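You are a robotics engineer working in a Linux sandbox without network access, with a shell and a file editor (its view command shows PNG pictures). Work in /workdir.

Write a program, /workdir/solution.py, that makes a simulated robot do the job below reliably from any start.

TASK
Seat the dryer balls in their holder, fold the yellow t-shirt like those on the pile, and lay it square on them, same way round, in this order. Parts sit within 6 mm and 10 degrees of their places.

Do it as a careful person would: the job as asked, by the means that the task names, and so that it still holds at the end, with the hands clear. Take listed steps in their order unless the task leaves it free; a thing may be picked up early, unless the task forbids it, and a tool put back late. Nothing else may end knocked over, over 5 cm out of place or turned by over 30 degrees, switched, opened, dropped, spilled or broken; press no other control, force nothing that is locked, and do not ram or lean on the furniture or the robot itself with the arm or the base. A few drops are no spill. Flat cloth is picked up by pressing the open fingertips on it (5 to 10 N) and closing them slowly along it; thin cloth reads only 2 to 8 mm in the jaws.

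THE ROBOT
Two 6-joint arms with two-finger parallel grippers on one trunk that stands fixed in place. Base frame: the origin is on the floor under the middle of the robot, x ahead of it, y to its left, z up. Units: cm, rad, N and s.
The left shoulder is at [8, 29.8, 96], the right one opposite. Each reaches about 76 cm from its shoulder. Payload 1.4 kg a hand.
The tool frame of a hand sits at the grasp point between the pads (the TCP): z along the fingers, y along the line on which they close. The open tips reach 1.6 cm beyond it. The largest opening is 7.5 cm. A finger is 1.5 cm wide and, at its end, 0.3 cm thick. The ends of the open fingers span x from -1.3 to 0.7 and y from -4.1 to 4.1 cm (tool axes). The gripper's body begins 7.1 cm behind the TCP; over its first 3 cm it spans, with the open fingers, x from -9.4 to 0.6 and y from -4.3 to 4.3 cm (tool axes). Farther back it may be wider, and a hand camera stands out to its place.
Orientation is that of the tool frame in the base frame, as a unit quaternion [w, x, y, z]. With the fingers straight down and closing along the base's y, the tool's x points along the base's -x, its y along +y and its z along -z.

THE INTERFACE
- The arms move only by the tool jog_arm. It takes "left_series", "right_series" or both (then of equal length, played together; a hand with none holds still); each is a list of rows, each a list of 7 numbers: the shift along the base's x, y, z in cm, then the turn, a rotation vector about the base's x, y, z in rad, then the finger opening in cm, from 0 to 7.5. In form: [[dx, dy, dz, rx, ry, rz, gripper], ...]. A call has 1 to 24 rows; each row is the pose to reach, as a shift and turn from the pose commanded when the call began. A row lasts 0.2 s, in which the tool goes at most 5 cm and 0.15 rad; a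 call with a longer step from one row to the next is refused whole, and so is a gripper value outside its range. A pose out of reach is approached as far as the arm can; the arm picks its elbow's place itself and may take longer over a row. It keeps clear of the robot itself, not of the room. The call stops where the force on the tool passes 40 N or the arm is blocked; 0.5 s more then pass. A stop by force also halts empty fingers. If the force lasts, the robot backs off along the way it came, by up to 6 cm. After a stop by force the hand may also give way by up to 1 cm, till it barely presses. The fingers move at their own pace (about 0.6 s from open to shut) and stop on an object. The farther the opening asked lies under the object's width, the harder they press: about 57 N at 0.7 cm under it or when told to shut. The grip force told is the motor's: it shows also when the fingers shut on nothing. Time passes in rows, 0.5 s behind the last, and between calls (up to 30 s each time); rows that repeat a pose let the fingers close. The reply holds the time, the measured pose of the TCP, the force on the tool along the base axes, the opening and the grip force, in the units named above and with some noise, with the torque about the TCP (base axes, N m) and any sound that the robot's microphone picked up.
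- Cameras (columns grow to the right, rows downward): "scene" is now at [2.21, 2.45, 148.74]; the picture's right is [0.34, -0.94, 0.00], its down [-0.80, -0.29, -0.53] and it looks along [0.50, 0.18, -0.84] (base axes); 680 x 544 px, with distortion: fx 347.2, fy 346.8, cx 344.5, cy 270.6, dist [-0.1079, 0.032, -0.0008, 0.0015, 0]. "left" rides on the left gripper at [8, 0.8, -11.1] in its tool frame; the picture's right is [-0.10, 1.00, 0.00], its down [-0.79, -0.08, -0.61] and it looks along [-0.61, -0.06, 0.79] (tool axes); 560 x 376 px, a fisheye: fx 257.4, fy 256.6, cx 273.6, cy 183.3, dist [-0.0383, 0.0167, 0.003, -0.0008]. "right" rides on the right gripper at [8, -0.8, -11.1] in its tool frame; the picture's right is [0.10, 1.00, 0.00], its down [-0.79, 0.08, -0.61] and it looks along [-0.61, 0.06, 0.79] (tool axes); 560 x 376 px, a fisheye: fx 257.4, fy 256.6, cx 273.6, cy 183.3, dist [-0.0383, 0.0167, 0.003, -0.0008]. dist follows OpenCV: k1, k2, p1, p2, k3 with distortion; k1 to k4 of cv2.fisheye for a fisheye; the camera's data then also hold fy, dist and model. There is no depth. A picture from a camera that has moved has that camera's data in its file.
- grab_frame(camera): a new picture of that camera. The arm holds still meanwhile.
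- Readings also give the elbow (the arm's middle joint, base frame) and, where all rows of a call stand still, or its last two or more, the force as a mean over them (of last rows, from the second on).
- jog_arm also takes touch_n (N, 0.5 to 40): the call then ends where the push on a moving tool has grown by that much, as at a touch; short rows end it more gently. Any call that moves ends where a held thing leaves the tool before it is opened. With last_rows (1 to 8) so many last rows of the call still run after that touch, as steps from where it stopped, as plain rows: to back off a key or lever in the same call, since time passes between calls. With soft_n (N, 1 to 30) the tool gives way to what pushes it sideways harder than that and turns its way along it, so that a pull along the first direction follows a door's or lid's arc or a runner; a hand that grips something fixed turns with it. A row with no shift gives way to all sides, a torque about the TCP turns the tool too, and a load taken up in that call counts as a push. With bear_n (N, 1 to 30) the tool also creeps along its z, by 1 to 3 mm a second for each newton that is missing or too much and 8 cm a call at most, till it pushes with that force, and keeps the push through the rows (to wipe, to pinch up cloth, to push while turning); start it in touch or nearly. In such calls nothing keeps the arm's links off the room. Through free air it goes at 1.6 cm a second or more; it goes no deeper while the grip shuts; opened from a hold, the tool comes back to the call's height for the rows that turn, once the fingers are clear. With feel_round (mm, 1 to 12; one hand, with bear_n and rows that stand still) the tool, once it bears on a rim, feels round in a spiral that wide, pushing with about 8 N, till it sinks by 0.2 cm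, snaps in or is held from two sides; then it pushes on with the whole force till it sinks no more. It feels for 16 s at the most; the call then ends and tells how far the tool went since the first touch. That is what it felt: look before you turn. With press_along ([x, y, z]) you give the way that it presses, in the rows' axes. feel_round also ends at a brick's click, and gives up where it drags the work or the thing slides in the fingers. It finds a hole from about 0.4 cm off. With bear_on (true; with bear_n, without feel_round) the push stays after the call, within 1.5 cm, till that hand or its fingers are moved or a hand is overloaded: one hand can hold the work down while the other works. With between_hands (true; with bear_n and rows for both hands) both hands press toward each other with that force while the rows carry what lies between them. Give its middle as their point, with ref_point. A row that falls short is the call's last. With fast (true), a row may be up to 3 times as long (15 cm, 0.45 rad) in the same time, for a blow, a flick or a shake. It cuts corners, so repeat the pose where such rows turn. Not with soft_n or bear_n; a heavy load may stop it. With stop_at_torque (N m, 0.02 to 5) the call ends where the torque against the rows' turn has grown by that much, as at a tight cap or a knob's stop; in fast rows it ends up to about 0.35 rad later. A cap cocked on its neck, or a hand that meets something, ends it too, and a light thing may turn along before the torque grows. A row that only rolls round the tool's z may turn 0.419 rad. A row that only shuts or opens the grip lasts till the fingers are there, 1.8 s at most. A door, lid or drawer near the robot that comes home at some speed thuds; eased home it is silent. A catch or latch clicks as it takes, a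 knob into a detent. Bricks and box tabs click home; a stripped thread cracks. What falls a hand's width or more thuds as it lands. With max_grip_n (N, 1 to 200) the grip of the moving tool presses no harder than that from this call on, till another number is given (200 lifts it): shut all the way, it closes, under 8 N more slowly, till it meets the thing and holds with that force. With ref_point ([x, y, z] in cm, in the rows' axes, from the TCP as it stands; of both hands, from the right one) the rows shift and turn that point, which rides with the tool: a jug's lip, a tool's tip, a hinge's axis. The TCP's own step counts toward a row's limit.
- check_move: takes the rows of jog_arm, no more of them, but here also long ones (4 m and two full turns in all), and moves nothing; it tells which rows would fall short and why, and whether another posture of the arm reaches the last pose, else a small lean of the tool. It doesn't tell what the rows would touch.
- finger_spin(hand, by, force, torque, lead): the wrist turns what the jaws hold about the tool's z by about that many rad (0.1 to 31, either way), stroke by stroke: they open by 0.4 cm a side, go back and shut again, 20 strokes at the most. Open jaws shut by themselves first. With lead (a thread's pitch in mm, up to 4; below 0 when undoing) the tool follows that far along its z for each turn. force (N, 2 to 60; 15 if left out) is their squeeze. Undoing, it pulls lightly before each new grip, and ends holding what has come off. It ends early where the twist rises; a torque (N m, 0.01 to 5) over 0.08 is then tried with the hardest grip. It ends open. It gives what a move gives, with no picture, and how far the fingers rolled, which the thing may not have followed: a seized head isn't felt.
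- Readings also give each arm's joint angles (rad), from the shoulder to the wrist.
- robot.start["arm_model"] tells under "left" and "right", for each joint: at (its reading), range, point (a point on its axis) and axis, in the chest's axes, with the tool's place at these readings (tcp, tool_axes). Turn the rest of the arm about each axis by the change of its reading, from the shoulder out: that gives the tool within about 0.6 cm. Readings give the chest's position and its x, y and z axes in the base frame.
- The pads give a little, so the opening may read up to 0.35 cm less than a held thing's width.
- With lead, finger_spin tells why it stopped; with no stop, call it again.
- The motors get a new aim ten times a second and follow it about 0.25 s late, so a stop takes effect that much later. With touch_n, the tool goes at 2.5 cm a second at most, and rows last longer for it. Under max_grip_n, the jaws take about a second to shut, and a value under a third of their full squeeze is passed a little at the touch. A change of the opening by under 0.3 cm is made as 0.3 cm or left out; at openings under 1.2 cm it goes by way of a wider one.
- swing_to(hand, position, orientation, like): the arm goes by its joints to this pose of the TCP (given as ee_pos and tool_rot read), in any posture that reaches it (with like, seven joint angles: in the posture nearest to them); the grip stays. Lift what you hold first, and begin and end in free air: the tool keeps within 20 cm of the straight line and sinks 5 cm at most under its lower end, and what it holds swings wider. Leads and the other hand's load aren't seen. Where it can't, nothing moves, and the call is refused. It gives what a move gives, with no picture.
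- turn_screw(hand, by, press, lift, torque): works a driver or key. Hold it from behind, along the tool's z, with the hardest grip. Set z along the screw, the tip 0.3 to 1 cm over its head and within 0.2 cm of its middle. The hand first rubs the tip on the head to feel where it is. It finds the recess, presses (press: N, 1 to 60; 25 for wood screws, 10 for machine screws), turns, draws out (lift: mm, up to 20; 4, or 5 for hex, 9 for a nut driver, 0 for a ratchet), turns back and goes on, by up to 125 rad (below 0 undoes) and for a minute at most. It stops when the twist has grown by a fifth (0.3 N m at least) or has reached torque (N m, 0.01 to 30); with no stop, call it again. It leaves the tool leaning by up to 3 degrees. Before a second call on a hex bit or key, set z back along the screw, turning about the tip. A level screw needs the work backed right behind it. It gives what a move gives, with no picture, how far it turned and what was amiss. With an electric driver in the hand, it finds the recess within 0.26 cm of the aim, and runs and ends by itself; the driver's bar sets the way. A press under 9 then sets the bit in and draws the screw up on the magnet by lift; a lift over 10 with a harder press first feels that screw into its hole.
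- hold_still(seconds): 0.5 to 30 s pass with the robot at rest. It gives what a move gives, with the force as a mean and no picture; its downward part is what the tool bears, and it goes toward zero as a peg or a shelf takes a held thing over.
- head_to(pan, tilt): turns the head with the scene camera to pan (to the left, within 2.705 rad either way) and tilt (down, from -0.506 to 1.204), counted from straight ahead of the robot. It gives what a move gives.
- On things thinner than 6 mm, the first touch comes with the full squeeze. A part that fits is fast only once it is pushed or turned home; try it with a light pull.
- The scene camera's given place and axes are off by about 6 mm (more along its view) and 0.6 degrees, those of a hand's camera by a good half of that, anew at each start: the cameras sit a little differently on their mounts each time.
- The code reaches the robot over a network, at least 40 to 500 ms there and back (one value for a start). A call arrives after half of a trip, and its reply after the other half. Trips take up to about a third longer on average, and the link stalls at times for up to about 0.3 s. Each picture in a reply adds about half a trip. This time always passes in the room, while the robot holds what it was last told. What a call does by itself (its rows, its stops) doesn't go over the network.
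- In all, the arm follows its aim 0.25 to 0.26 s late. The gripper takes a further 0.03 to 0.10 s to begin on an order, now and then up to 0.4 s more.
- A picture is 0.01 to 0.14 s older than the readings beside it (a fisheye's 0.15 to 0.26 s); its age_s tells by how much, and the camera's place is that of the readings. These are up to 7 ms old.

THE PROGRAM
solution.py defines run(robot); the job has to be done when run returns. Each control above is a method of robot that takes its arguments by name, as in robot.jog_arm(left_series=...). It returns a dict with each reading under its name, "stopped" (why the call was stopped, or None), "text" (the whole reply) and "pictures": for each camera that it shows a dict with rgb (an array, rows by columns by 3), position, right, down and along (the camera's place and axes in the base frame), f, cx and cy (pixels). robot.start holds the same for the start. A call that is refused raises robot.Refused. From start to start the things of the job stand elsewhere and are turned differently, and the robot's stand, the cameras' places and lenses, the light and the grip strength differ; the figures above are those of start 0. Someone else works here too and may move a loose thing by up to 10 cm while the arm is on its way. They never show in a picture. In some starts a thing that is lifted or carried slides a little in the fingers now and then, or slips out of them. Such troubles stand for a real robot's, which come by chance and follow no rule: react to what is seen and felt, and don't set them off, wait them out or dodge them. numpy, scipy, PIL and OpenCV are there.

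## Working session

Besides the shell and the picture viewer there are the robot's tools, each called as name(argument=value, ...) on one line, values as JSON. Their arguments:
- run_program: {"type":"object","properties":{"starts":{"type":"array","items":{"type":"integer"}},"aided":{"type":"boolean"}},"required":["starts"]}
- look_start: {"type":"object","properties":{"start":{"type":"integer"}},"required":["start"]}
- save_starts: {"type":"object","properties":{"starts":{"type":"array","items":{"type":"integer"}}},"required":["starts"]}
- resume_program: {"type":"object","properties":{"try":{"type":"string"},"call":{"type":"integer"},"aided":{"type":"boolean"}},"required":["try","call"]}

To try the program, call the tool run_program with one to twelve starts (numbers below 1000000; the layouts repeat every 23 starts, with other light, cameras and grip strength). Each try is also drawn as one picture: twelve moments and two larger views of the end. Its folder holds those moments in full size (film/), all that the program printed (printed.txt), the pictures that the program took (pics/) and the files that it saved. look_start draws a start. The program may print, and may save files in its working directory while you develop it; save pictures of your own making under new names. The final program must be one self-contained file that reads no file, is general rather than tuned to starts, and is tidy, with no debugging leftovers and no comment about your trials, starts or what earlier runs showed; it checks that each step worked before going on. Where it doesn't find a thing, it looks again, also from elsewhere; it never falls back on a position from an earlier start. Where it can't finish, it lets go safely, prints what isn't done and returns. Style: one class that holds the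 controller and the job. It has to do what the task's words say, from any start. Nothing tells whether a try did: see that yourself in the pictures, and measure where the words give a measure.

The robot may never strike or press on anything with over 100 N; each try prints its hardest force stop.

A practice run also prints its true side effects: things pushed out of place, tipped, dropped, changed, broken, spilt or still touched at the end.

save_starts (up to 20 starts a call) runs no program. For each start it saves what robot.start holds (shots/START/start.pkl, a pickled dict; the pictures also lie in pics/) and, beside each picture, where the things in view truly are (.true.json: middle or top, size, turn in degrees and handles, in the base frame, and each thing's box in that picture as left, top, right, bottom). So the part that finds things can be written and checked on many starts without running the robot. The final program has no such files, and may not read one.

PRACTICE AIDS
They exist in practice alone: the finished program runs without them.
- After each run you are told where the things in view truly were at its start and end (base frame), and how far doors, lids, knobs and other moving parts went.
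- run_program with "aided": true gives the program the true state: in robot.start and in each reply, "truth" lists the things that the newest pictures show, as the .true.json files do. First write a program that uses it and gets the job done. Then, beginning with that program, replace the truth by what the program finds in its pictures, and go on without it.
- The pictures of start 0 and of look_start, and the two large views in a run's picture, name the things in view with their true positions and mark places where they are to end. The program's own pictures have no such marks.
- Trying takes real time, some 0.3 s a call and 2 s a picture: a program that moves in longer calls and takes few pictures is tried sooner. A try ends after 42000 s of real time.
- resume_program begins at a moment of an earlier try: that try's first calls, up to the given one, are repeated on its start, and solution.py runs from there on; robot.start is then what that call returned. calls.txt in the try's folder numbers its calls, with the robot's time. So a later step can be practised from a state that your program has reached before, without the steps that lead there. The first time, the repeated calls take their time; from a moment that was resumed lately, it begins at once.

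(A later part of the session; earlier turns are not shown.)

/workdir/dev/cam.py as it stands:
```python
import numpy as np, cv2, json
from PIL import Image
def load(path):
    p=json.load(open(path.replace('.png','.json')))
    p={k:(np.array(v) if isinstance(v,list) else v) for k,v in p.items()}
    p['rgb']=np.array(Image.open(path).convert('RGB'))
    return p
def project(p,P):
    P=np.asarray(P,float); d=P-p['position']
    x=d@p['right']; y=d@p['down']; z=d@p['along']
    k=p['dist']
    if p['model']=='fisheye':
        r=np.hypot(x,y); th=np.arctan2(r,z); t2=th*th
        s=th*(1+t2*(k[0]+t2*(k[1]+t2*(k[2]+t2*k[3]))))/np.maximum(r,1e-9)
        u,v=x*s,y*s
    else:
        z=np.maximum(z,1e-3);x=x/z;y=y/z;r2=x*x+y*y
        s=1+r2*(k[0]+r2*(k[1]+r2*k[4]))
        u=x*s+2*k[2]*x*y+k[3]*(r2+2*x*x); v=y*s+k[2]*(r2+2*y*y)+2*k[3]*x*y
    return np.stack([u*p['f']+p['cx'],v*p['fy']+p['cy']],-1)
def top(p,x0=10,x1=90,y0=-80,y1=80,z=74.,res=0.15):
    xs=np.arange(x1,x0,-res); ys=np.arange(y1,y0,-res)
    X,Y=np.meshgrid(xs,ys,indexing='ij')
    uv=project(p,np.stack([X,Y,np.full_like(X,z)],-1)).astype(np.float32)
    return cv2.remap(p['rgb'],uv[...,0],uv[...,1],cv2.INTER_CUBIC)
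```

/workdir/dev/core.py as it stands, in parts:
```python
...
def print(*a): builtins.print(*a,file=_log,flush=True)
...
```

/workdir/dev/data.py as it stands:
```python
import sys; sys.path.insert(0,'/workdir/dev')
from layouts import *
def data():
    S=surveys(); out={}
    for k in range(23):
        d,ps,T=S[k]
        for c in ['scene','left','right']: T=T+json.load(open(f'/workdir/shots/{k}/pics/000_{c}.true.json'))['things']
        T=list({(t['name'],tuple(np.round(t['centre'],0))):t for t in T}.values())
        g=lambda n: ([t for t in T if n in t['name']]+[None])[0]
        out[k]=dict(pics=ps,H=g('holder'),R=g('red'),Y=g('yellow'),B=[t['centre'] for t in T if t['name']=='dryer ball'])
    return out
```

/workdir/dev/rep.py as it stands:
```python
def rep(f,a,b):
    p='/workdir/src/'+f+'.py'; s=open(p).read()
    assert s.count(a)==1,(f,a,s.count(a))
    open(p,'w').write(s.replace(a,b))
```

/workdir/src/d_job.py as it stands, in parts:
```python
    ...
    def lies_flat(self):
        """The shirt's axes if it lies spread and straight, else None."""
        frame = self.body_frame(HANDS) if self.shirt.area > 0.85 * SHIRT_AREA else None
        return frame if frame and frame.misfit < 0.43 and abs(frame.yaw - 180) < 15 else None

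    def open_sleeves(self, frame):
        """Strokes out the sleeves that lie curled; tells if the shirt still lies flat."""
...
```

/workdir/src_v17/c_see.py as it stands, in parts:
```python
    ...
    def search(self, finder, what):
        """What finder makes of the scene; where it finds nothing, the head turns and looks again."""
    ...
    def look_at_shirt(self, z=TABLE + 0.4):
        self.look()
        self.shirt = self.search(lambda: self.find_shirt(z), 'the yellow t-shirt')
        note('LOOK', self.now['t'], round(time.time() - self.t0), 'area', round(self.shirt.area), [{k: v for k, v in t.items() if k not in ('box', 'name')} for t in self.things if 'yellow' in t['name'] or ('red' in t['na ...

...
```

```bash
cd /workdir; cat dev/seq.py | head -40; ls runs/053_start587/pics | tr '\n' ' '; cat dev/mockall.sh; cat dev/rep.py; cat build.py
```

```text
"""seq.py RUN_startS from to : scene pictures from above, with call number and time"""
import sys,glob,os
sys.path.insert(0,'/workdir/dev')
from cam import *
d=glob.glob(f'/workdir/runs/{sys.argv[1]}*')[0]; lo,hi=float(sys.argv[2]),float(sys.argv[3]); S=int(os.environ.get('S',300)); C=int(os.environ.get('C',7))
cs=[(int(l.split()[0]),float(l.split()[1])) for l in open(d+'/calls.txt') if 'grab_frame' in l]
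ps=sorted(p for p in glob.glob(d+'/pics/*.png') if not os.path.basename(p).startswith('000')); cs=cs[len(cs)-len(ps):]
X,Y,D=eval(os.environ.get('V','(48,-8,70)')); ims=[]
for (n,t),p in zip(cs,ps):
    if lo<=t<=hi and ('scene' in p or os.environ.get('H')):
        if 'scene' in p: im=top(load(p),x0=X-D/2,x1=X+D/2,y0=Y-D/2,y1=Y+D/2,res=D/S,z=75)[:S,:S].copy()
        else: im=np.array(Image.open(p).convert('RGB').crop((90,0,466,376)).resize((S,S)))
        cv2.putText(im,'%s c%d t%d'%(os.path.basename(p)[:5],n,t),(3,12),0,0.45,(255,0,0),1); ims.append(im)
ims+=[ims[0]*0]*(-len(ims)%C)
Image.fromarray(np.vstack([np.hstack(ims[i:i+C]) for i in range(0,len(ims),C)])).save(os.environ.get('O','/tmp/a.png'))
000_left.json 000_left.png 000_right.json 000_right.png 000_scene.json 000_scene.png 003_scene.json 003_scene.png 005_scene.json 005_scene.png 007_left.json 007_left.png 013_left.json 013_left.png 018_scene.json 018_scene.png 020_left.json 020_left.png 025_left.json 025_left.png 031_scene.json 031_scene.png 033_right.json 033_right.png 043_scene.json 043_scene.png 045_left.json 045_left.png 050_left.json 050_left.png 056_scene.json 056_scene.png 057_scene.json 057_scene.png 058_scene.json 058_scene.png 065_scene.json 065_scene.png 071_left.json 071_left.png 072_right.json 072_right.png 082_scene.json 082_scene.png 087_left.json 087_left.png 088_right.json 088_right.png 094_scene.json 094_scene.png 099_left.json 099_left.png 100_right.json 100_right.png 108_scene.json 108_scene.png 112_left.json 112_left.png 113_right.json 113_right.png 120_scene.json 120_scene.png 125_right.json 125_right.png 131_left.json 131_left.png 135_scene.json 135_scene.png 137_scene.json 137_scene.png 140_scene.json 140_scene.png 151_scene.json 151_scene.png 156_left.json 156_left.png 163_right.json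 163_right.png 166_scene.json 166_scene.png 168_scene.json 168_scene.png 171_scene.json 171_scene.png 181_scene.json 181_scene.png 185_left.json 185_left.png 186_right.json 186_right.png 189_scene.json 189_scene.png 193_scene.json 193_scene.png 194_scene.json 194_scene.png 195_scene.json 195_scene.png 199_right.json 199_right.png 203_scene.json 203_scene.png 205_scene.json 205_scene.png 208_scene.json 208_scene.png 212_right.json 212_right.png 218_scene.json 218_scene.png cd /workdir; python3 build.py; (python3 dev/mock2.py 0 1 2 3 4 5 6 7 8 9 10 11 > /tmp/m1 2>&1 &  python3 dev/mock2.py 12 13 14 15 16 17 18 19 20 21 22 > /tmp/m2 2>&1; wait); cat /tmp/m1 /tmp/m2 | sed 's/np.float64//g; s/array//g; s/  */ /g' | cut -c1-150 | grep -v -E '^Done|cpu' | tr '\n' ';' | sed 's/==/\n/g'
def rep(f,a,b):
    p='/workdir/src/'+f+'.py'; s=open(p).read()
    assert s.count(a)==1,(f,a,s.count(a))
    open(p,'w').write(s.replace(a,b))
"""build.py [final|trial.py]"""
import sys
s=''.join(open(f'/workdir/src/{n}.py').read() for n in ('a_head','b_move','c_see','d_job')).replace('\n\nclass Laundry','\n\n\nclass Laundry').replace('\n\n\n\nclass','\n\n\nclass')
if sys.argv[1:]==['final']: s=''.join(l for l in s.splitlines(True) if not l.rstrip().endswith('#DBG'))
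elif sys.argv[1:]: s+='\n'+open(sys.argv[1]).read()
open('/workdir/solution.py','w').write(s)
```

```bash
cd /workdir; grep grab_frame runs/053_start587/calls.txt | awk '{printf "%s:%s ", $1,$2}'; S=330 C=4 python3 dev/seq.py 053_start587 85 190
```

```text
3:4.4 5:7.3 7:11.3 11:18.7 15:26.8 17:31.4 21:38.4 25:46.3 27:50.8 34:65.2 36:69.9 40:76.4 44:84.2 45:84.9 46:85.5 51:102.5 56:112.6 57:113.1 64:133.0 68:140.7 69:141.2 74:157.1 78:165.9 79:166.4 85:185.4 89:192.8 90:193.3 95:208.5 100:217.1 105:228.8 108:235.3 110:237.4 113:250.0 123:269.8 128:278.6 134:291.9 137:298.3 139:300.6 142:308.4 151:327.4 155:335.6 156:336.1 159:341.2 163:357.3 164:357.8 165:358.5 169:365.2 173:376.6 175:379.8 178:390.5 182:398.1 187:411.6 
```

View /tmp/a.png

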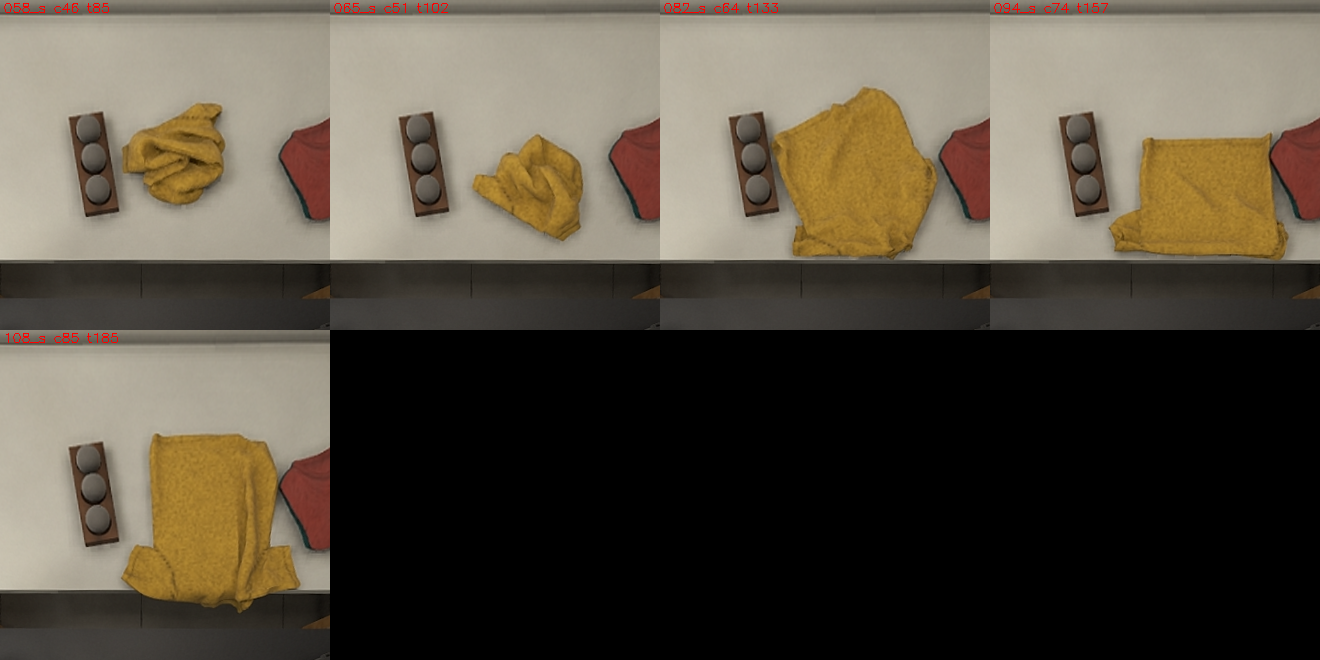

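```bash
cd /workdir; H=1 S=330 C=4 python3 dev/seq.py 053_start587 185 260; sed -n 85,96p runs/053_start587/calls.txt | cut -c1-200
```

```text
85 185.4 s grab_frame
86 186.4 s check_move
87 190.7 s jog_arm
88 192.5 s jog_arm
89 192.8 s grab_frame
90 193.3 s grab_frame
91 196.3 s jog_arm
92 201.9 s jog_arm
93 204.1 s jog_arm
94 208.2 s jog_arm
95 208.5 s grab_frame
96 209.6 s check_move
```

View /tmp/a.png

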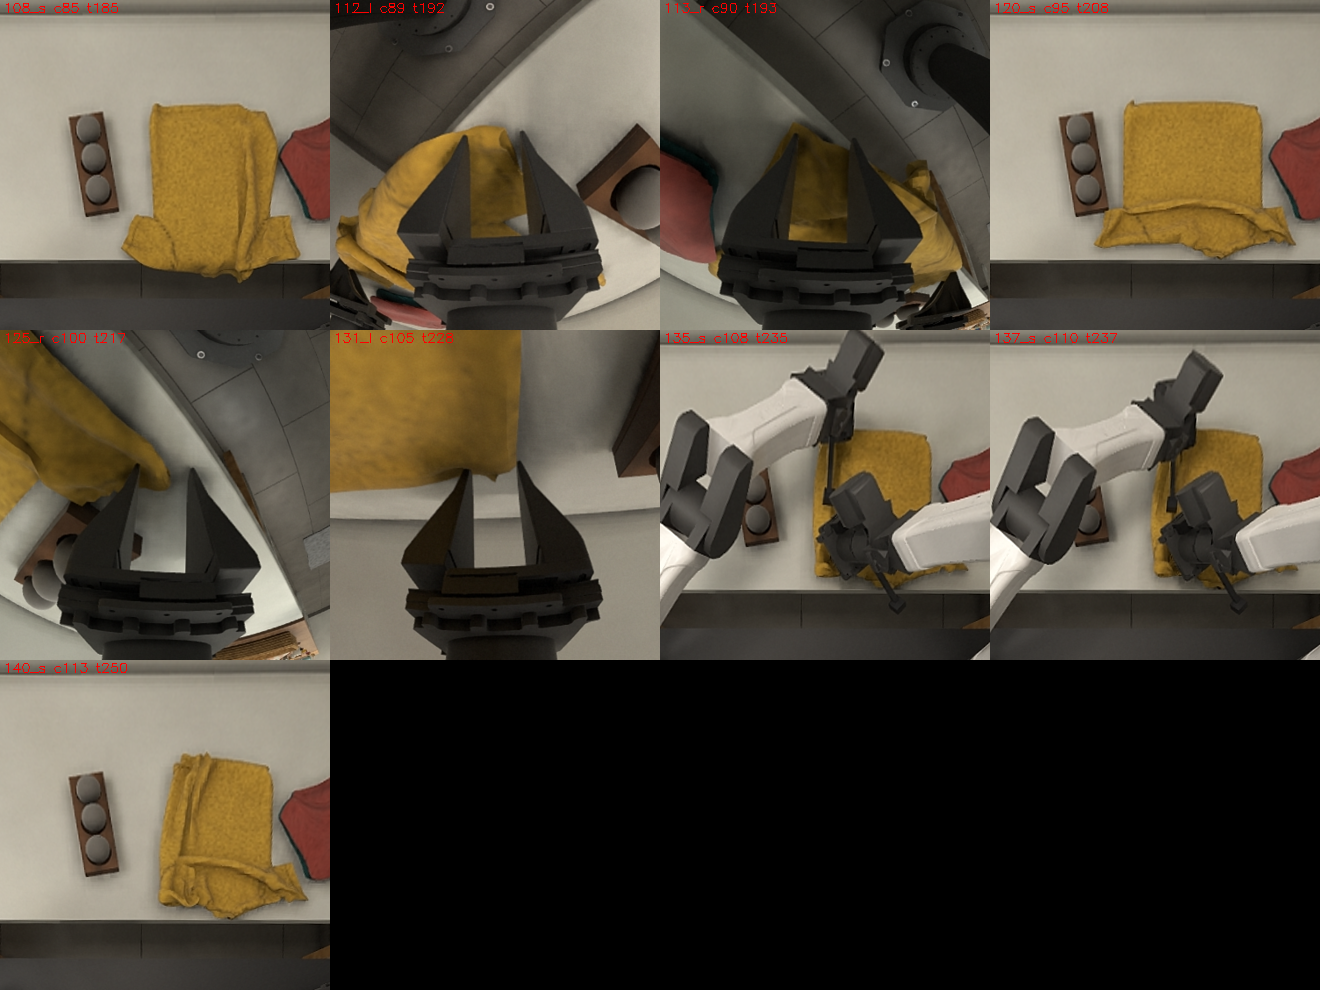

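```bash
cd /workdir; python3 - <<'E'
import glob,re,collections
c=collections.Counter(); ex=[]
for f in sorted(glob.glob('runs/0[345]*/log.txt')):
    seq=[]
    for l in open(f):
        if l.startswith('LAY'):
            seq.append('S' if re.search(r'\[ *1[5-9]\.\d* +-1[5-9]',l.split(']] ')[-1]) or l.rstrip().endswith(']') else 'x')
        if l.startswith('SIDE'):
            c[''.join(seq)]+=1
            if seq and seq[-1]=='S': ex.append(f)
            break
print(c); print(ex)
E
grep -h '^LAY' runs/052_start553/log.txt
```

```text
Counter({'xSx': 129, 'xSxSx': 4, '': 2, 'xSxx': 2, 'xSxS': 2, 'xSxxx': 1, 'xSxxxSxx': 1, 'xSxSxSx': 1})
['runs/045_start425/log.txt', 'runs/048_start484/log.txt']
LAY [array([42. ,  0.8]), array([ 34.2, -17.7])] (np.float64(9.5), np.float64(-9.5))
LAY [array([29.8, -0.2]), array([ 48.2, -28.2])] [ 19.5 -19.5]
LAY [array([49.2, -1.4]), array([ 49.8, -27.8])] (13.2, -13.2)
```

```bash
cd /workdir; python3 - <<'E'
import sys
sys.path.insert(0,'/workdir/dev')
from rep import rep
rep('d_job',"""            self.look_at_shirt()
            frame = self.lies_flat()
            if frame and self.open_sleeves(frame):""","""            self.look_at_shirt()
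            frame = self.lies_flat() if last != 'sleeves' else None  # laid by its sleeves, it may hide a pleat
            if frame and self.open_sleeves(frame):""")
rep('d_job',"- 1.7, 5.0, 7.0), {}","- 1.7, 5.0, 7.8), {}")
E
time bash dev/mockall.sh; S=330 C=4 V='(52,-10,70)' python3 dev/seq.py 053_start584 150 420
```

```text
 0;
 1;
 2;
 3;
 4;
 5;
 6;
 7;
 8;
 9;
 10;
 11;
 12; fold_sideleft stance [(-2, 43, 53), (43, 36, 36)] gap 6.6 cost 116.9;
 13;
 14;
 15; drag_onto_pile NO STANCE [([ 48.2, -11. , 74.3])];
 16;
 17;
 18;
 19;
 20;
 21;
 22;
real	1m31.501s
user	2m47.798s
sys	0m2.714s
```

View /tmp/a.png

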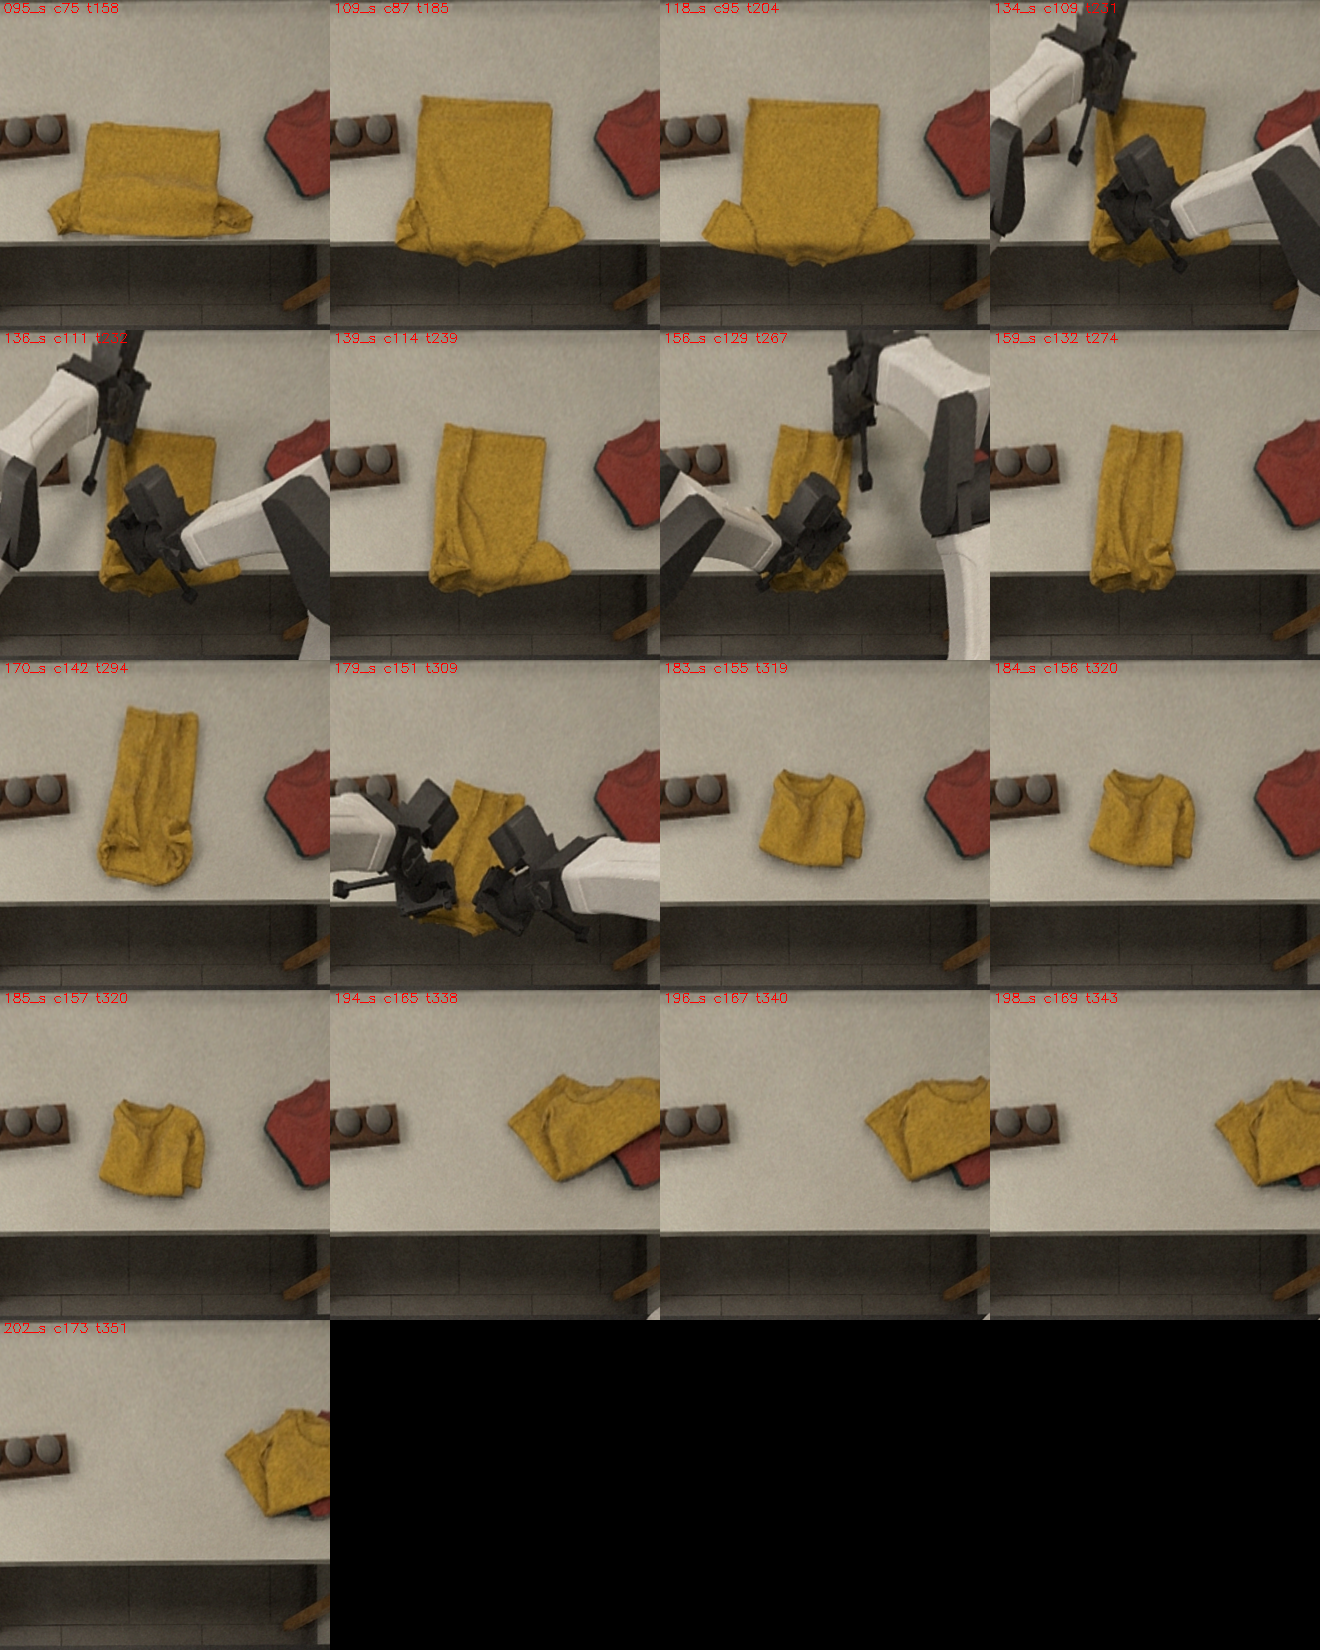

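```bash
cd /workdir; python3 build.py final; grep -n -E 'DBG|note\(|truth|trial|time\.' solution.py; awk 'length>120{print FILENAME": "FNR}' solution.py; wc -l solution.py; python3 - <<'E'
import ast,collections,re
s=open('/workdir/solution.py').read(); t=ast.parse(s)
names=collections.Counter(re.findall(r'[A-Za-z_]\w*',s))
for n in ast.walk(t):
    if isinstance(n,(ast.FunctionDef,)) and names[n.name]<2: print('unused',n.name)
    if isinstance(n,ast.Name) and isinstance(n.ctx,ast.Store) and names[n.id]<2: print('unused var',n.id)
E
python3 dev/mock2.py 1 9 | tail -5 | cut -c1-150; mkdir -p src_v18; cp src/*.py src_v18/; cp solution.py /tmp/sol_054.py
```

```text
315:        """The way points, cut into steps that fit a row and keep the hands in time."""
1466 solution.py
unused __init__
Done.
414.3 cpu 7
== 9
Done.
406.3 cpu 6
```

run_program(starts=[598,600,601,603,604,610,611,613,614,616,617,619])

```text
start 598: the program ran to its end; ended at 321 s after 165 calls; force stops 0; side effects: none; picture: runs/054_start598/film.png
truly, at the start (base frame, cm): ball holder middle [43.7, 38.6, 75.0], turned -175.0 degrees; dryer ball middle [56.1, 23.4, 76.3], turned 77.0 degrees; dryer ball middle [56.7, 31.7, 76.3], turned 122.0 degrees; dryer ball middle [39.9, -7.6, 76.3], turned 85.0 degrees; yellow t-shirt middle [54.4, -0.3, 76.4], its own corners (two of the hem, then the upper outer ends) [[53.0, 2.1, 74.2], [49.4, 7.1, 74.3], [51.6, 7.7, 74.4], [59.3, -5.5, 74.1]], the middle of its top edge [56.6, 11.5, 74.2], 26% lying open; folded red t-shirt middle [59.0, -22.0, 77.0], turned -113.0 degrees; folded teal t-shirt middle [58.9, -22.9, 75.0], turned -116.0 degrees
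truly, at the end (base frame, cm): ball holder middle [43.7, 38.6, 75.0], turned -175.0 degrees; dryer ball middle [43.0, 44.6, 76.9], turned 163.0 degrees; dryer ball middle [43.7, 38.3, 76.9], turned -179.0 degrees; dryer ball middle [44.2, 32.7, 77.0], turned 83.0 degrees; yellow t-shirt middle [58.6, -23.8, 79.2], its own corners (two of the hem, then the upper outer ends) [[66.8, -24.5, 79.0], [62.2, -28.2, 78.9], [61.6, -27.1, 78.8], [61.0, -22.0, 78.9]], the middle of its top edge [68.1, -26.7, 78.1], 30% lying open
Done.

start 600: the program ran to its end; ended at 421 s after 192 calls; force stops 0; side effects: none; picture: runs/054_start600/film.png
truly, at the start (base frame, cm): ball holder middle [49.6, 23.3, 75.0], turned -36.0 degrees; dryer ball middle [50.0, -5.3, 76.3], turned 62.0 degrees; dryer ball middle [37.8, 4.1, 76.3], turned 170.0 degrees; dryer ball middle [41.6, -15.1, 76.3], turned 166.0 degrees; yellow t-shirt middle [57.6, -24.0, 76.4], its own corners (two of the hem, then the upper outer ends) [[56.2, -21.6, 74.2], [52.6, -16.6, 74.3], [54.8, -16.0, 74.4], [62.5, -29.3, 74.1]], the middle of its top edge [60.0, -12.3, 74.2], 26% lying open
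truly, at the end (base frame, cm): ball holder middle [49.6, 23.3, 75.0], turned -36.0 degrees; dryer ball middle [49.4, 23.4, 76.9], turned 126.0 degrees; dryer ball middle [53.7, 28.4, 76.9], turned -132.0 degrees; dryer ball middle [46.2, 18.0, 76.9], turned -116.0 degrees; yellow t-shirt middle [62.9, -56.6, 79.4], its own corners (two of the hem, then the upper outer ends) [[71.0, -55.7, 79.3], [69.0, -61.4, 79.1], [62.9, -66.1, 78.9], [68.6, -58.4, 79.2]], the middle of its top edge [71.5, -59.0, 78.7], 29% lying open
Done.

start 601: the program ran to its end; ended at 348 s after 168 calls; force stops 0; side effects: none; picture: runs/054_start601/film.png
truly, at the start (base frame, cm): ball holder middle [53.6, 25.4, 75.0], turned -124.0 degrees; dryer ball middle [59.9, 0.9, 76.3], turned -140.0 degrees; dryer ball middle [50.2, 3.8, 76.3], turned 8.0 degrees; dryer ball middle [45.0, -27.5, 76.3], turned 131.0 degrees; yellow t-shirt middle [52.9, -17.7, 76.4], its own corners (two of the hem, then the upper outer ends) [[51.9, -15.1, 74.2], [49.2, -9.5, 74.3], [51.4, -9.3, 74.4], [56.9, -23.6, 74.1]], the middle of its top edge [57.1, -6.4, 74.2], 26% lying open
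truly, at the end (base frame, cm): ball holder middle [53.6, 25.4, 75.0], turned -124.0 degrees; dryer ball middle [54.1, 25.4, 77.0], turned -114.0 degrees; dryer ball middle [58.5, 22.0, 77.0], turned 33.0 degrees; dryer ball middle [48.4, 28.5, 77.0], turned -161.0 degrees; yellow t-shirt middle [51.5, -54.5, 79.4], its own corners (two of the hem, then the upper outer ends) [[58.0, -50.9, 79.4], [56.0, -57.8, 78.8], [57.4, -58.1, 78.9], [57.3, -55.9, 79.9]], the middle of its top edge [61.4, -55.0, 77.8], 30% lying open
Done.

start 603: the program ran to its end; ended at 380 s after 174 calls; force stops 0; side effects: none; picture: runs/054_start603/film.png
truly, at the start (base frame, cm): ball holder middle [57.2, 24.7, 75.0], turned 96.0 degrees; dryer ball middle [46.7, 12.0, 76.3], turned -124.0 degrees; dryer ball middle [53.5, 2.8, 76.3], turned -140.0 degrees; dryer ball middle [36.4, -16.6, 76.3], turned 177.0 degrees; yellow t-shirt middle [56.3, -19.5, 76.4], its own corners (two of the hem, then the upper outer ends) [[54.3, -17.6, 74.2], [49.4, -13.8, 74.3], [51.4, -12.6, 74.4], [62.5, -23.2, 74.1]], the middle of its top edge [55.2, -7.6, 74.2], 26% lying open
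truly, at the end (base frame, cm): ball holder middle [57.2, 24.7, 75.0], turned 96.0 degrees; dryer ball middle [64.0, 25.5, 77.1], turned -107.0 degrees; dryer ball middle [57.0, 24.8, 77.0], turned -111.0 degrees; dryer ball middle [51.1, 24.2, 76.9], turned -131.0 degrees; yellow t-shirt middle [61.1, -38.9, 79.5], its own corners (two of the hem, then the upper outer ends) [[68.4, -35.9, 79.0], [65.9, -43.9, 79.3], [66.6, -39.1, 79.2], [64.4, -32.8, 79.1]], the middle of its top edge [70.8, -40.8, 78.2], 29% lying open
Done.

start 604: the program ran to its end; ended at 370 s after 192 calls; force stops 0; side effects: none; picture: runs/054_start604/film.png
truly, at the start (base frame, cm): ball holder middle [43.5, 30.4, 75.0], turned -22.0 degrees; dryer ball middle [53.6, 14.6, 76.3], turned -42.0 degrees; dryer ball middle [37.3, 13.4, 76.3], turned -91.0 degrees; dryer ball middle [43.4, -32.1, 76.3], turned -60.0 degrees; yellow t-shirt middle [49.7, -7.2, 76.4], its own corners (two of the hem, then the upper outer ends) [[47.6, -5.4, 74.2], [42.7, -1.7, 74.3], [44.6, -0.4, 74.4], [56.0, -10.8, 74.1]], the middle of its top edge [48.4, 4.7, 74.2], 26% lying open
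truly, at the end (base frame, cm): ball holder middle [43.5, 30.4, 75.0], turned -22.0 degrees; dryer ball middle [43.6, 30.5, 76.9], turned 6.0 degrees; dryer ball middle [46.0, 36.7, 76.9], turned -31.0 degrees; dryer ball middle [40.7, 24.1, 77.0], turned 83.0 degrees; yellow t-shirt middle [54.3, -50.1, 79.2], its own corners (two of the hem, then the upper outer ends) [[61.5, -47.3, 79.0], [60.8, -53.6, 78.9], [61.4, -53.7, 79.1], [57.3, -47.9, 78.9]], the middle of its top edge [63.4, -47.5, 78.2], 29% lying open
Done.

start 610: the program ran to its end; ended at 442 s after 185 calls; force stops 0; side effects: none; picture: runs/054_start610/film.png
truly, at the start (base frame, cm): ball holder middle [46.5, 8.5, 75.0], turned 100.0 degrees; dryer ball middle [33.1, -1.9, 76.3], turned 41.0 degrees; dryer ball middle [40.5, 19.6, 76.3], turned -43.0 degrees; dryer ball middle [35.0, -15.9, 76.3], turned 32.0 degrees; yellow t-shirt middle [48.1, -9.4, 76.4], its own corners (two of the hem, then the upper outer ends) [[46.3, -7.2, 74.2], [42.2, -2.7, 74.3], [44.2, -1.8, 74.4], [53.7, -13.9, 74.1]], the middle of its top edge [48.8, 2.6, 74.2], 26% lying open; folded red t-shirt middle [45.4, -40.3, 77.0], turned -66.0 degrees; folded teal t-shirt middle [46.1, -40.3, 75.0], turned -69.0 degrees
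truly, at the end (base frame, cm): ball holder middle [46.5, 8.5, 75.0], turned 100.0 degrees; dryer ball middle [46.9, 8.3, 77.0], turned 64.0 degrees; dryer ball middle [52.6, 9.7, 77.0], turned -55.0 degrees; dryer ball middle [39.9, 7.2, 77.0], turned 94.0 degrees; yellow t-shirt middle [46.2, -40.6, 79.5], its own corners (two of the hem, then the upper outer ends) [[51.3, -33.8, 79.4], [53.3, -39.3, 79.1], [47.2, -43.5, 79.0], [50.3, -39.6, 80.0]], the middle of its top edge [52.8, -36.6, 79.5], 27% lying open; folded red t-shirt middle [45.4, -40.3, 77.0], turned -66.0 degrees; folded teal t-shirt middle [46.1, -40.3, 75.0], turned -69.0 degrees
Done.

start 611: the program ran to its end; ended at 400 s after 170 calls; force stops 0; side effects: none; picture: runs/054_start611/film.png
truly, at the start (base frame, cm): ball holder middle [44.6, 28.8, 75.0], turned 76.0 degrees; dryer ball middle [51.5, 11.7, 76.3], turned -100.0 degrees; dryer ball middle [38.1, 8.1, 76.3], turned 146.0 degrees; dryer ball middle [45.3, -23.7, 76.3], turned 152.0 degrees; yellow t-shirt middle [54.1, -10.9, 76.4], its own corners (two of the hem, then the upper outer ends) [[52.5, -8.6, 74.2], [48.6, -3.9, 74.3], [50.7, -3.1, 74.4], [59.3, -15.8, 74.1]], the middle of its top edge [55.6, 1.0, 74.2], 26% lying open; folded red t-shirt middle [53.5, -39.7, 77.0], turned -92.0 degrees; folded teal t-shirt middle [54.0, -40.4, 75.0], turned -95.0 degrees
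truly, at the end (base frame, cm): ball holder middle [44.6, 28.8, 75.0], turned 76.0 degrees; dryer ball middle [44.8, 29.0, 76.9], turned -82.0 degrees; dryer ball middle [51.2, 27.1, 76.9], turned 177.0 degrees; dryer ball middle [38.7, 30.3, 76.9], turned -127.0 degrees; yellow t-shirt middle [53.2, -40.2, 79.4], its own corners (two of the hem, then the upper outer ends) [[59.7, -36.1, 79.2], [58.5, -43.8, 78.8], [56.2, -45.8, 79.0], [56.2, -36.8, 78.9]], the middle of its top edge [63.1, -40.1, 78.2], 29% lying open
Done.

start 613: the program ran to its end; ended at 378 s after 176 calls; force stops 0; side effects: none; picture: runs/054_start613/film.png
truly, at the start (base frame, cm): ball holder middle [58.8, 23.4, 75.0], turned -92.0 degrees; dryer ball middle [37.5, -12.7, 76.3], turned -100.0 degrees; dryer ball middle [39.5, 27.3, 76.3], turned 62.0 degrees; dryer ball middle [42.8, -35.6, 76.3], turned 58.0 degrees; yellow t-shirt middle [56.5, -11.6, 76.4], its own corners (two of the hem, then the upper outer ends) [[54.1, -10.1, 74.2], [48.7, -7.1, 74.3], [50.4, -5.6, 74.4], [63.2, -14.2, 74.1]], the middle of its top edge [53.4, 0.0, 74.2], 26% lying open
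truly, at the end (base frame, cm): ball holder middle [58.8, 23.4, 75.0], turned -92.0 degrees; dryer ball middle [58.7, 23.0, 76.9], turned -54.0 degrees; dryer ball middle [65.4, 23.3, 77.0], turned 65.0 degrees; dryer ball middle [52.7, 23.5, 76.9], turned 142.0 degrees; yellow t-shirt middle [60.1, -52.8, 79.4], its own corners (two of the hem, then the upper outer ends) [[68.0, -48.7, 79.2], [67.9, -56.0, 79.5], [61.6, -54.9, 78.6], [58.6, -47.8, 79.0]], the middle of its top edge [69.3, -49.4, 79.4], 27% lying open
Done.

start 614: the program ran to its end; ended at 347 s after 164 calls; force stops 0; side effects: none; picture: runs/054_start614/film.png
truly, at the start (base frame, cm): ball holder middle [49.9, 32.3, 75.0], turned 148.0 degrees; dryer ball middle [36.7, 14.5, 76.3], turned 28.0 degrees; dryer ball middle [55.5, 12.7, 76.3], turned 153.0 degrees; dryer ball middle [40.9, -21.6, 76.3], turned 107.0 degrees; yellow t-shirt middle [42.9, -7.6, 76.4], its own corners (two of the hem, then the upper outer ends) [[41.5, -5.2, 74.2], [37.8, -0.2, 74.3], [40.0, 0.4, 74.4], [47.9, -12.8, 74.1]], the middle of its top edge [45.1, 4.2, 74.2], 26% lying open
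truly, at the end (base frame, cm): ball holder middle [49.9, 32.3, 75.0], turned 148.0 degrees; dryer ball middle [53.5, 38.1, 76.9], turned 78.0 degrees; dryer ball middle [49.7, 32.6, 76.9], turned -162.0 degrees; dryer ball middle [46.6, 27.1, 76.9], turned -153.0 degrees; yellow t-shirt middle [47.1, -50.1, 79.5], its own corners (two of the hem, then the upper outer ends) [[54.7, -50.2, 78.9], [49.3, -55.5, 79.4], [48.2, -53.7, 79.5], [49.9, -49.2, 78.5]], the middle of its top edge [56.2, -52.0, 78.5], 29% lying open; folded red t-shirt middle [47.6, -49.7, 77.0], turned -115.0 degrees
Done.

start 616: the program ran to its end; ended at 334 s after 152 calls; force stops 0; side effects: none; picture: runs/054_start616/film.png
truly, at the start (base frame, cm): ball holder middle [50.2, 24.3, 75.0], turned -41.0 degrees; dryer ball middle [32.4, 28.7, 76.3], turned -172.0 degrees; dryer ball middle [29.2, 15.5, 76.3], turned 5.0 degrees; dryer ball middle [34.8, -17.5, 76.3], turned 44.0 degrees; yellow t-shirt middle [47.8, -5.2, 76.4], its own corners (two of the hem, then the upper outer ends) [[46.2, -3.0, 74.2], [42.1, 1.7, 74.3], [44.3, 2.5, 74.4], [53.2, -10.0, 74.1]], the middle of its top edge [49.0, 6.7, 74.2], 27% lying open
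truly, at the end (base frame, cm): ball holder middle [50.2, 24.3, 75.0], turned -41.0 degrees; dryer ball middle [54.1, 29.0, 77.0], turned -156.0 degrees; dryer ball middle [50.3, 24.6, 76.9], turned 51.0 degrees; dryer ball middle [45.6, 19.2, 77.0], turned 116.0 degrees; yellow t-shirt middle [49.6, -38.7, 79.5], its own corners (two of the hem, then the upper outer ends) [[55.3, -26.3, 77.2], [57.0, -39.7, 79.6], [50.0, -42.0, 79.3], [49.3, -34.7, 79.3]], the middle of its top edge [58.3, -37.8, 78.9], 28% lying open
Done.

start 617: the program ran to its end; ended at 408 s after 196 calls; force stops 0; side effects: none; picture: runs/054_start617/film.png
truly, at the start (base frame, cm): ball holder middle [53.1, 37.9, 75.0], turned -44.0 degrees; dryer ball middle [56.9, 14.8, 76.3], turned -16.0 degrees; dryer ball middle [46.4, 11.8, 76.3], turned 180.0 degrees; dryer ball middle [41.2, -18.0, 76.3], turned 148.0 degrees; yellow t-shirt middle [53.9, -6.5, 76.4], its own corners (two of the hem, then the upper outer ends) [[52.3, -4.2, 74.2], [48.3, 0.5, 74.3], [50.5, 1.2, 74.4], [59.2, -11.4, 74.1]], the middle of its top edge [55.3, 5.4, 74.2], 26% lying open
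truly, at the end (base frame, cm): ball holder middle [53.1, 37.9, 75.0], turned -44.0 degrees; dryer ball middle [52.7, 37.7, 76.9], turned 13.0 degrees; dryer ball middle [57.7, 42.9, 77.1], turned -128.0 degrees; dryer ball middle [48.8, 33.3, 76.9], turned -137.0 degrees; yellow t-shirt middle [54.9, -38.1, 79.3], its own corners (two of the hem, then the upper outer ends) [[61.6, -34.0, 79.1], [63.0, -40.3, 78.9], [56.9, -41.0, 78.8], [55.5, -33.5, 79.4]], the middle of its top edge [64.3, -35.0, 78.2], 29% lying open
Done.

start 619: the program ran to its end; ended at 388 s after 195 calls; force stops 0; side effects: none; picture: runs/054_start619/film.png
truly, at the start (base frame, cm): ball holder middle [56.8, 26.1, 75.0], turned 6.0 degrees; dryer ball middle [47.6, 3.5, 76.3], turned 20.0 degrees; dryer ball middle [53.1, -6.4, 76.3], turned 97.0 degrees; dryer ball middle [41.2, -32.4, 76.3], turned -66.0 degrees; yellow t-shirt middle [57.5, -27.0, 76.4], its own corners (two of the hem, then the upper outer ends) [[56.7, -24.4, 74.2], [54.5, -18.6, 74.3], [56.8, -18.6, 74.4], [61.0, -33.3, 74.1]], the middle of its top edge [62.7, -16.2, 74.2], 26% lying open; folded red t-shirt middle [54.1, -52.7, 77.0], turned -93.0 degrees; folded teal t-shirt middle [54.6, -53.4, 75.0], turned -95.0 degrees
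truly, at the end (base frame, cm): ball holder middle [56.9, 26.0, 75.0], turned 6.0 degrees; dryer ball middle [57.9, 19.7, 77.1], turned 5.0 degrees; dryer ball middle [56.6, 26.2, 76.9], turned -126.0 degrees; dryer ball middle [55.7, 32.6, 77.0], turned -28.0 degrees; yellow t-shirt middle [53.6, -53.0, 79.3], its own corners (two of the hem, then the upper outer ends) [[61.0, -50.6, 78.9], [59.3, -59.3, 79.4], [59.3, -54.5, 79.0], [57.8, -48.5, 78.9]], the middle of its top edge [62.7, -54.3, 78.3], 28% lying open
Done.
```

```bash
cd /workdir; python3 dev/fends.py 054
```

```text
054_start598 off [ 0.6 -1.6] askew -2.9 L 20.0 W 19.8 fill 0.87
054_start600 off [ 0.2 -0.4] askew -3.1 L 19.0 W 20.0 fill 0.85
054_start601 off [0.4 0.3] askew 0.2 L 19.9 W 20.0 fill 0.86
054_start603 off [-0.5  0.4] askew 4.2 L 21.3 W 18.9 fill 0.82
054_start604 off [ 0.  -0.1] askew 1.7 L 21.1 W 20.3 fill 0.83
054_start610 off [ 0.8 -0.5] askew 0.0 L 18.7 W 19.0 fill 0.91
054_start611 off [ 0.3 -0.4] askew -2.2 L 20.0 W 18.4 fill 0.90
054_start613 off [0.3 0.4] askew -2.3 L 20.8 W 20.1 fill 0.87
054_start614 off [ 0.6 -0.8] askew -5.3 L 22.2 W 19.3 fill 0.82
054_start616 off [-1.   1.6] askew 5.4 L 20.3 W 21.1 fill 0.74
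054_start617 off [0.1 0. ] askew 2.2 L 20.8 W 18.1 fill 0.90
054_start619 off [-0.3 -0.4] askew -3.7 L 20.1 W 19.2 fill 0.89
```

View /tmp/a.png

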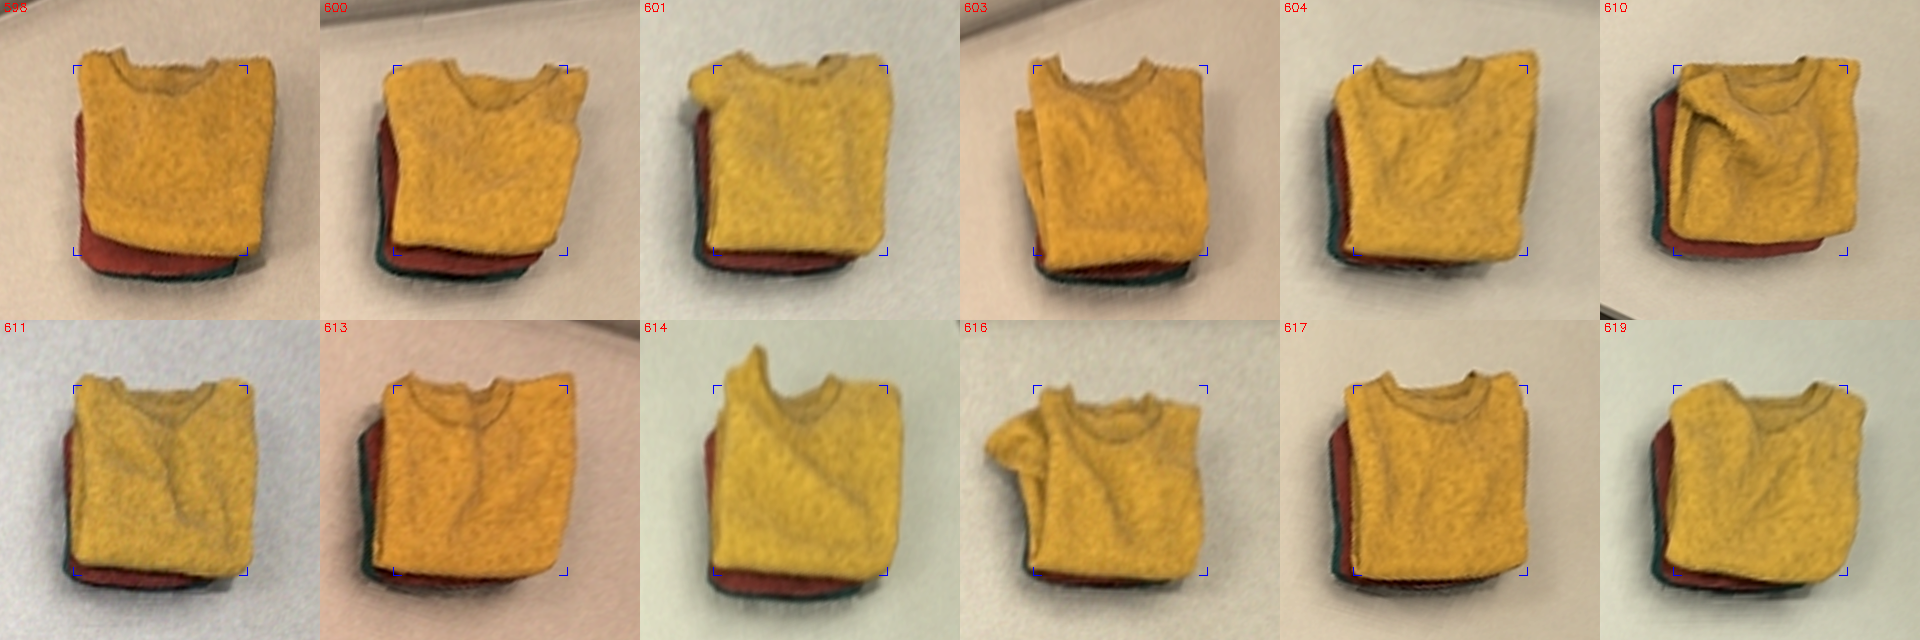

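```bash
cd /workdir; for s in 616 614 610; do grep grab_frame runs/054_start$s/calls.txt | awk '{printf "%s ", $2}' | tr ' ' '\n' | tail -22 | tr '\n' ' '; echo; done; S=320 C=5 V='(48,-18,70)' O=/tmp/a.png python3 dev/seq.py 054_start616 175 400; S=320 C=5 V='(48,-22,76)' O=/tmp/b.png python3 dev/seq.py 054_start614 200 400;  S=320 C=5 V='(48,-18,70)' O=/tmp/c.png python3 dev/seq.py 054_start610 250 500
```

```text
147.7 165.6 184.7 193.7 205.0 211.2 223.5 231.4 244.2 250.4 258.0 273.4 282.2 282.7 288.2 300.0 300.4 301.2 308.1 320.5 323.6 333.8 
180.6 198.9 208.7 221.3 227.4 228.7 236.1 243.6 256.0 262.1 269.9 286.6 294.9 295.3 300.1 316.2 316.6 317.2 323.8 338.0 341.3 346.8 
223.0 245.2 254.6 268.9 280.1 302.8 311.7 326.2 333.0 341.2 358.3 368.3 369.0 375.2 392.4 393.0 393.9 401.3 413.5 419.8 427.9 441.9 
```

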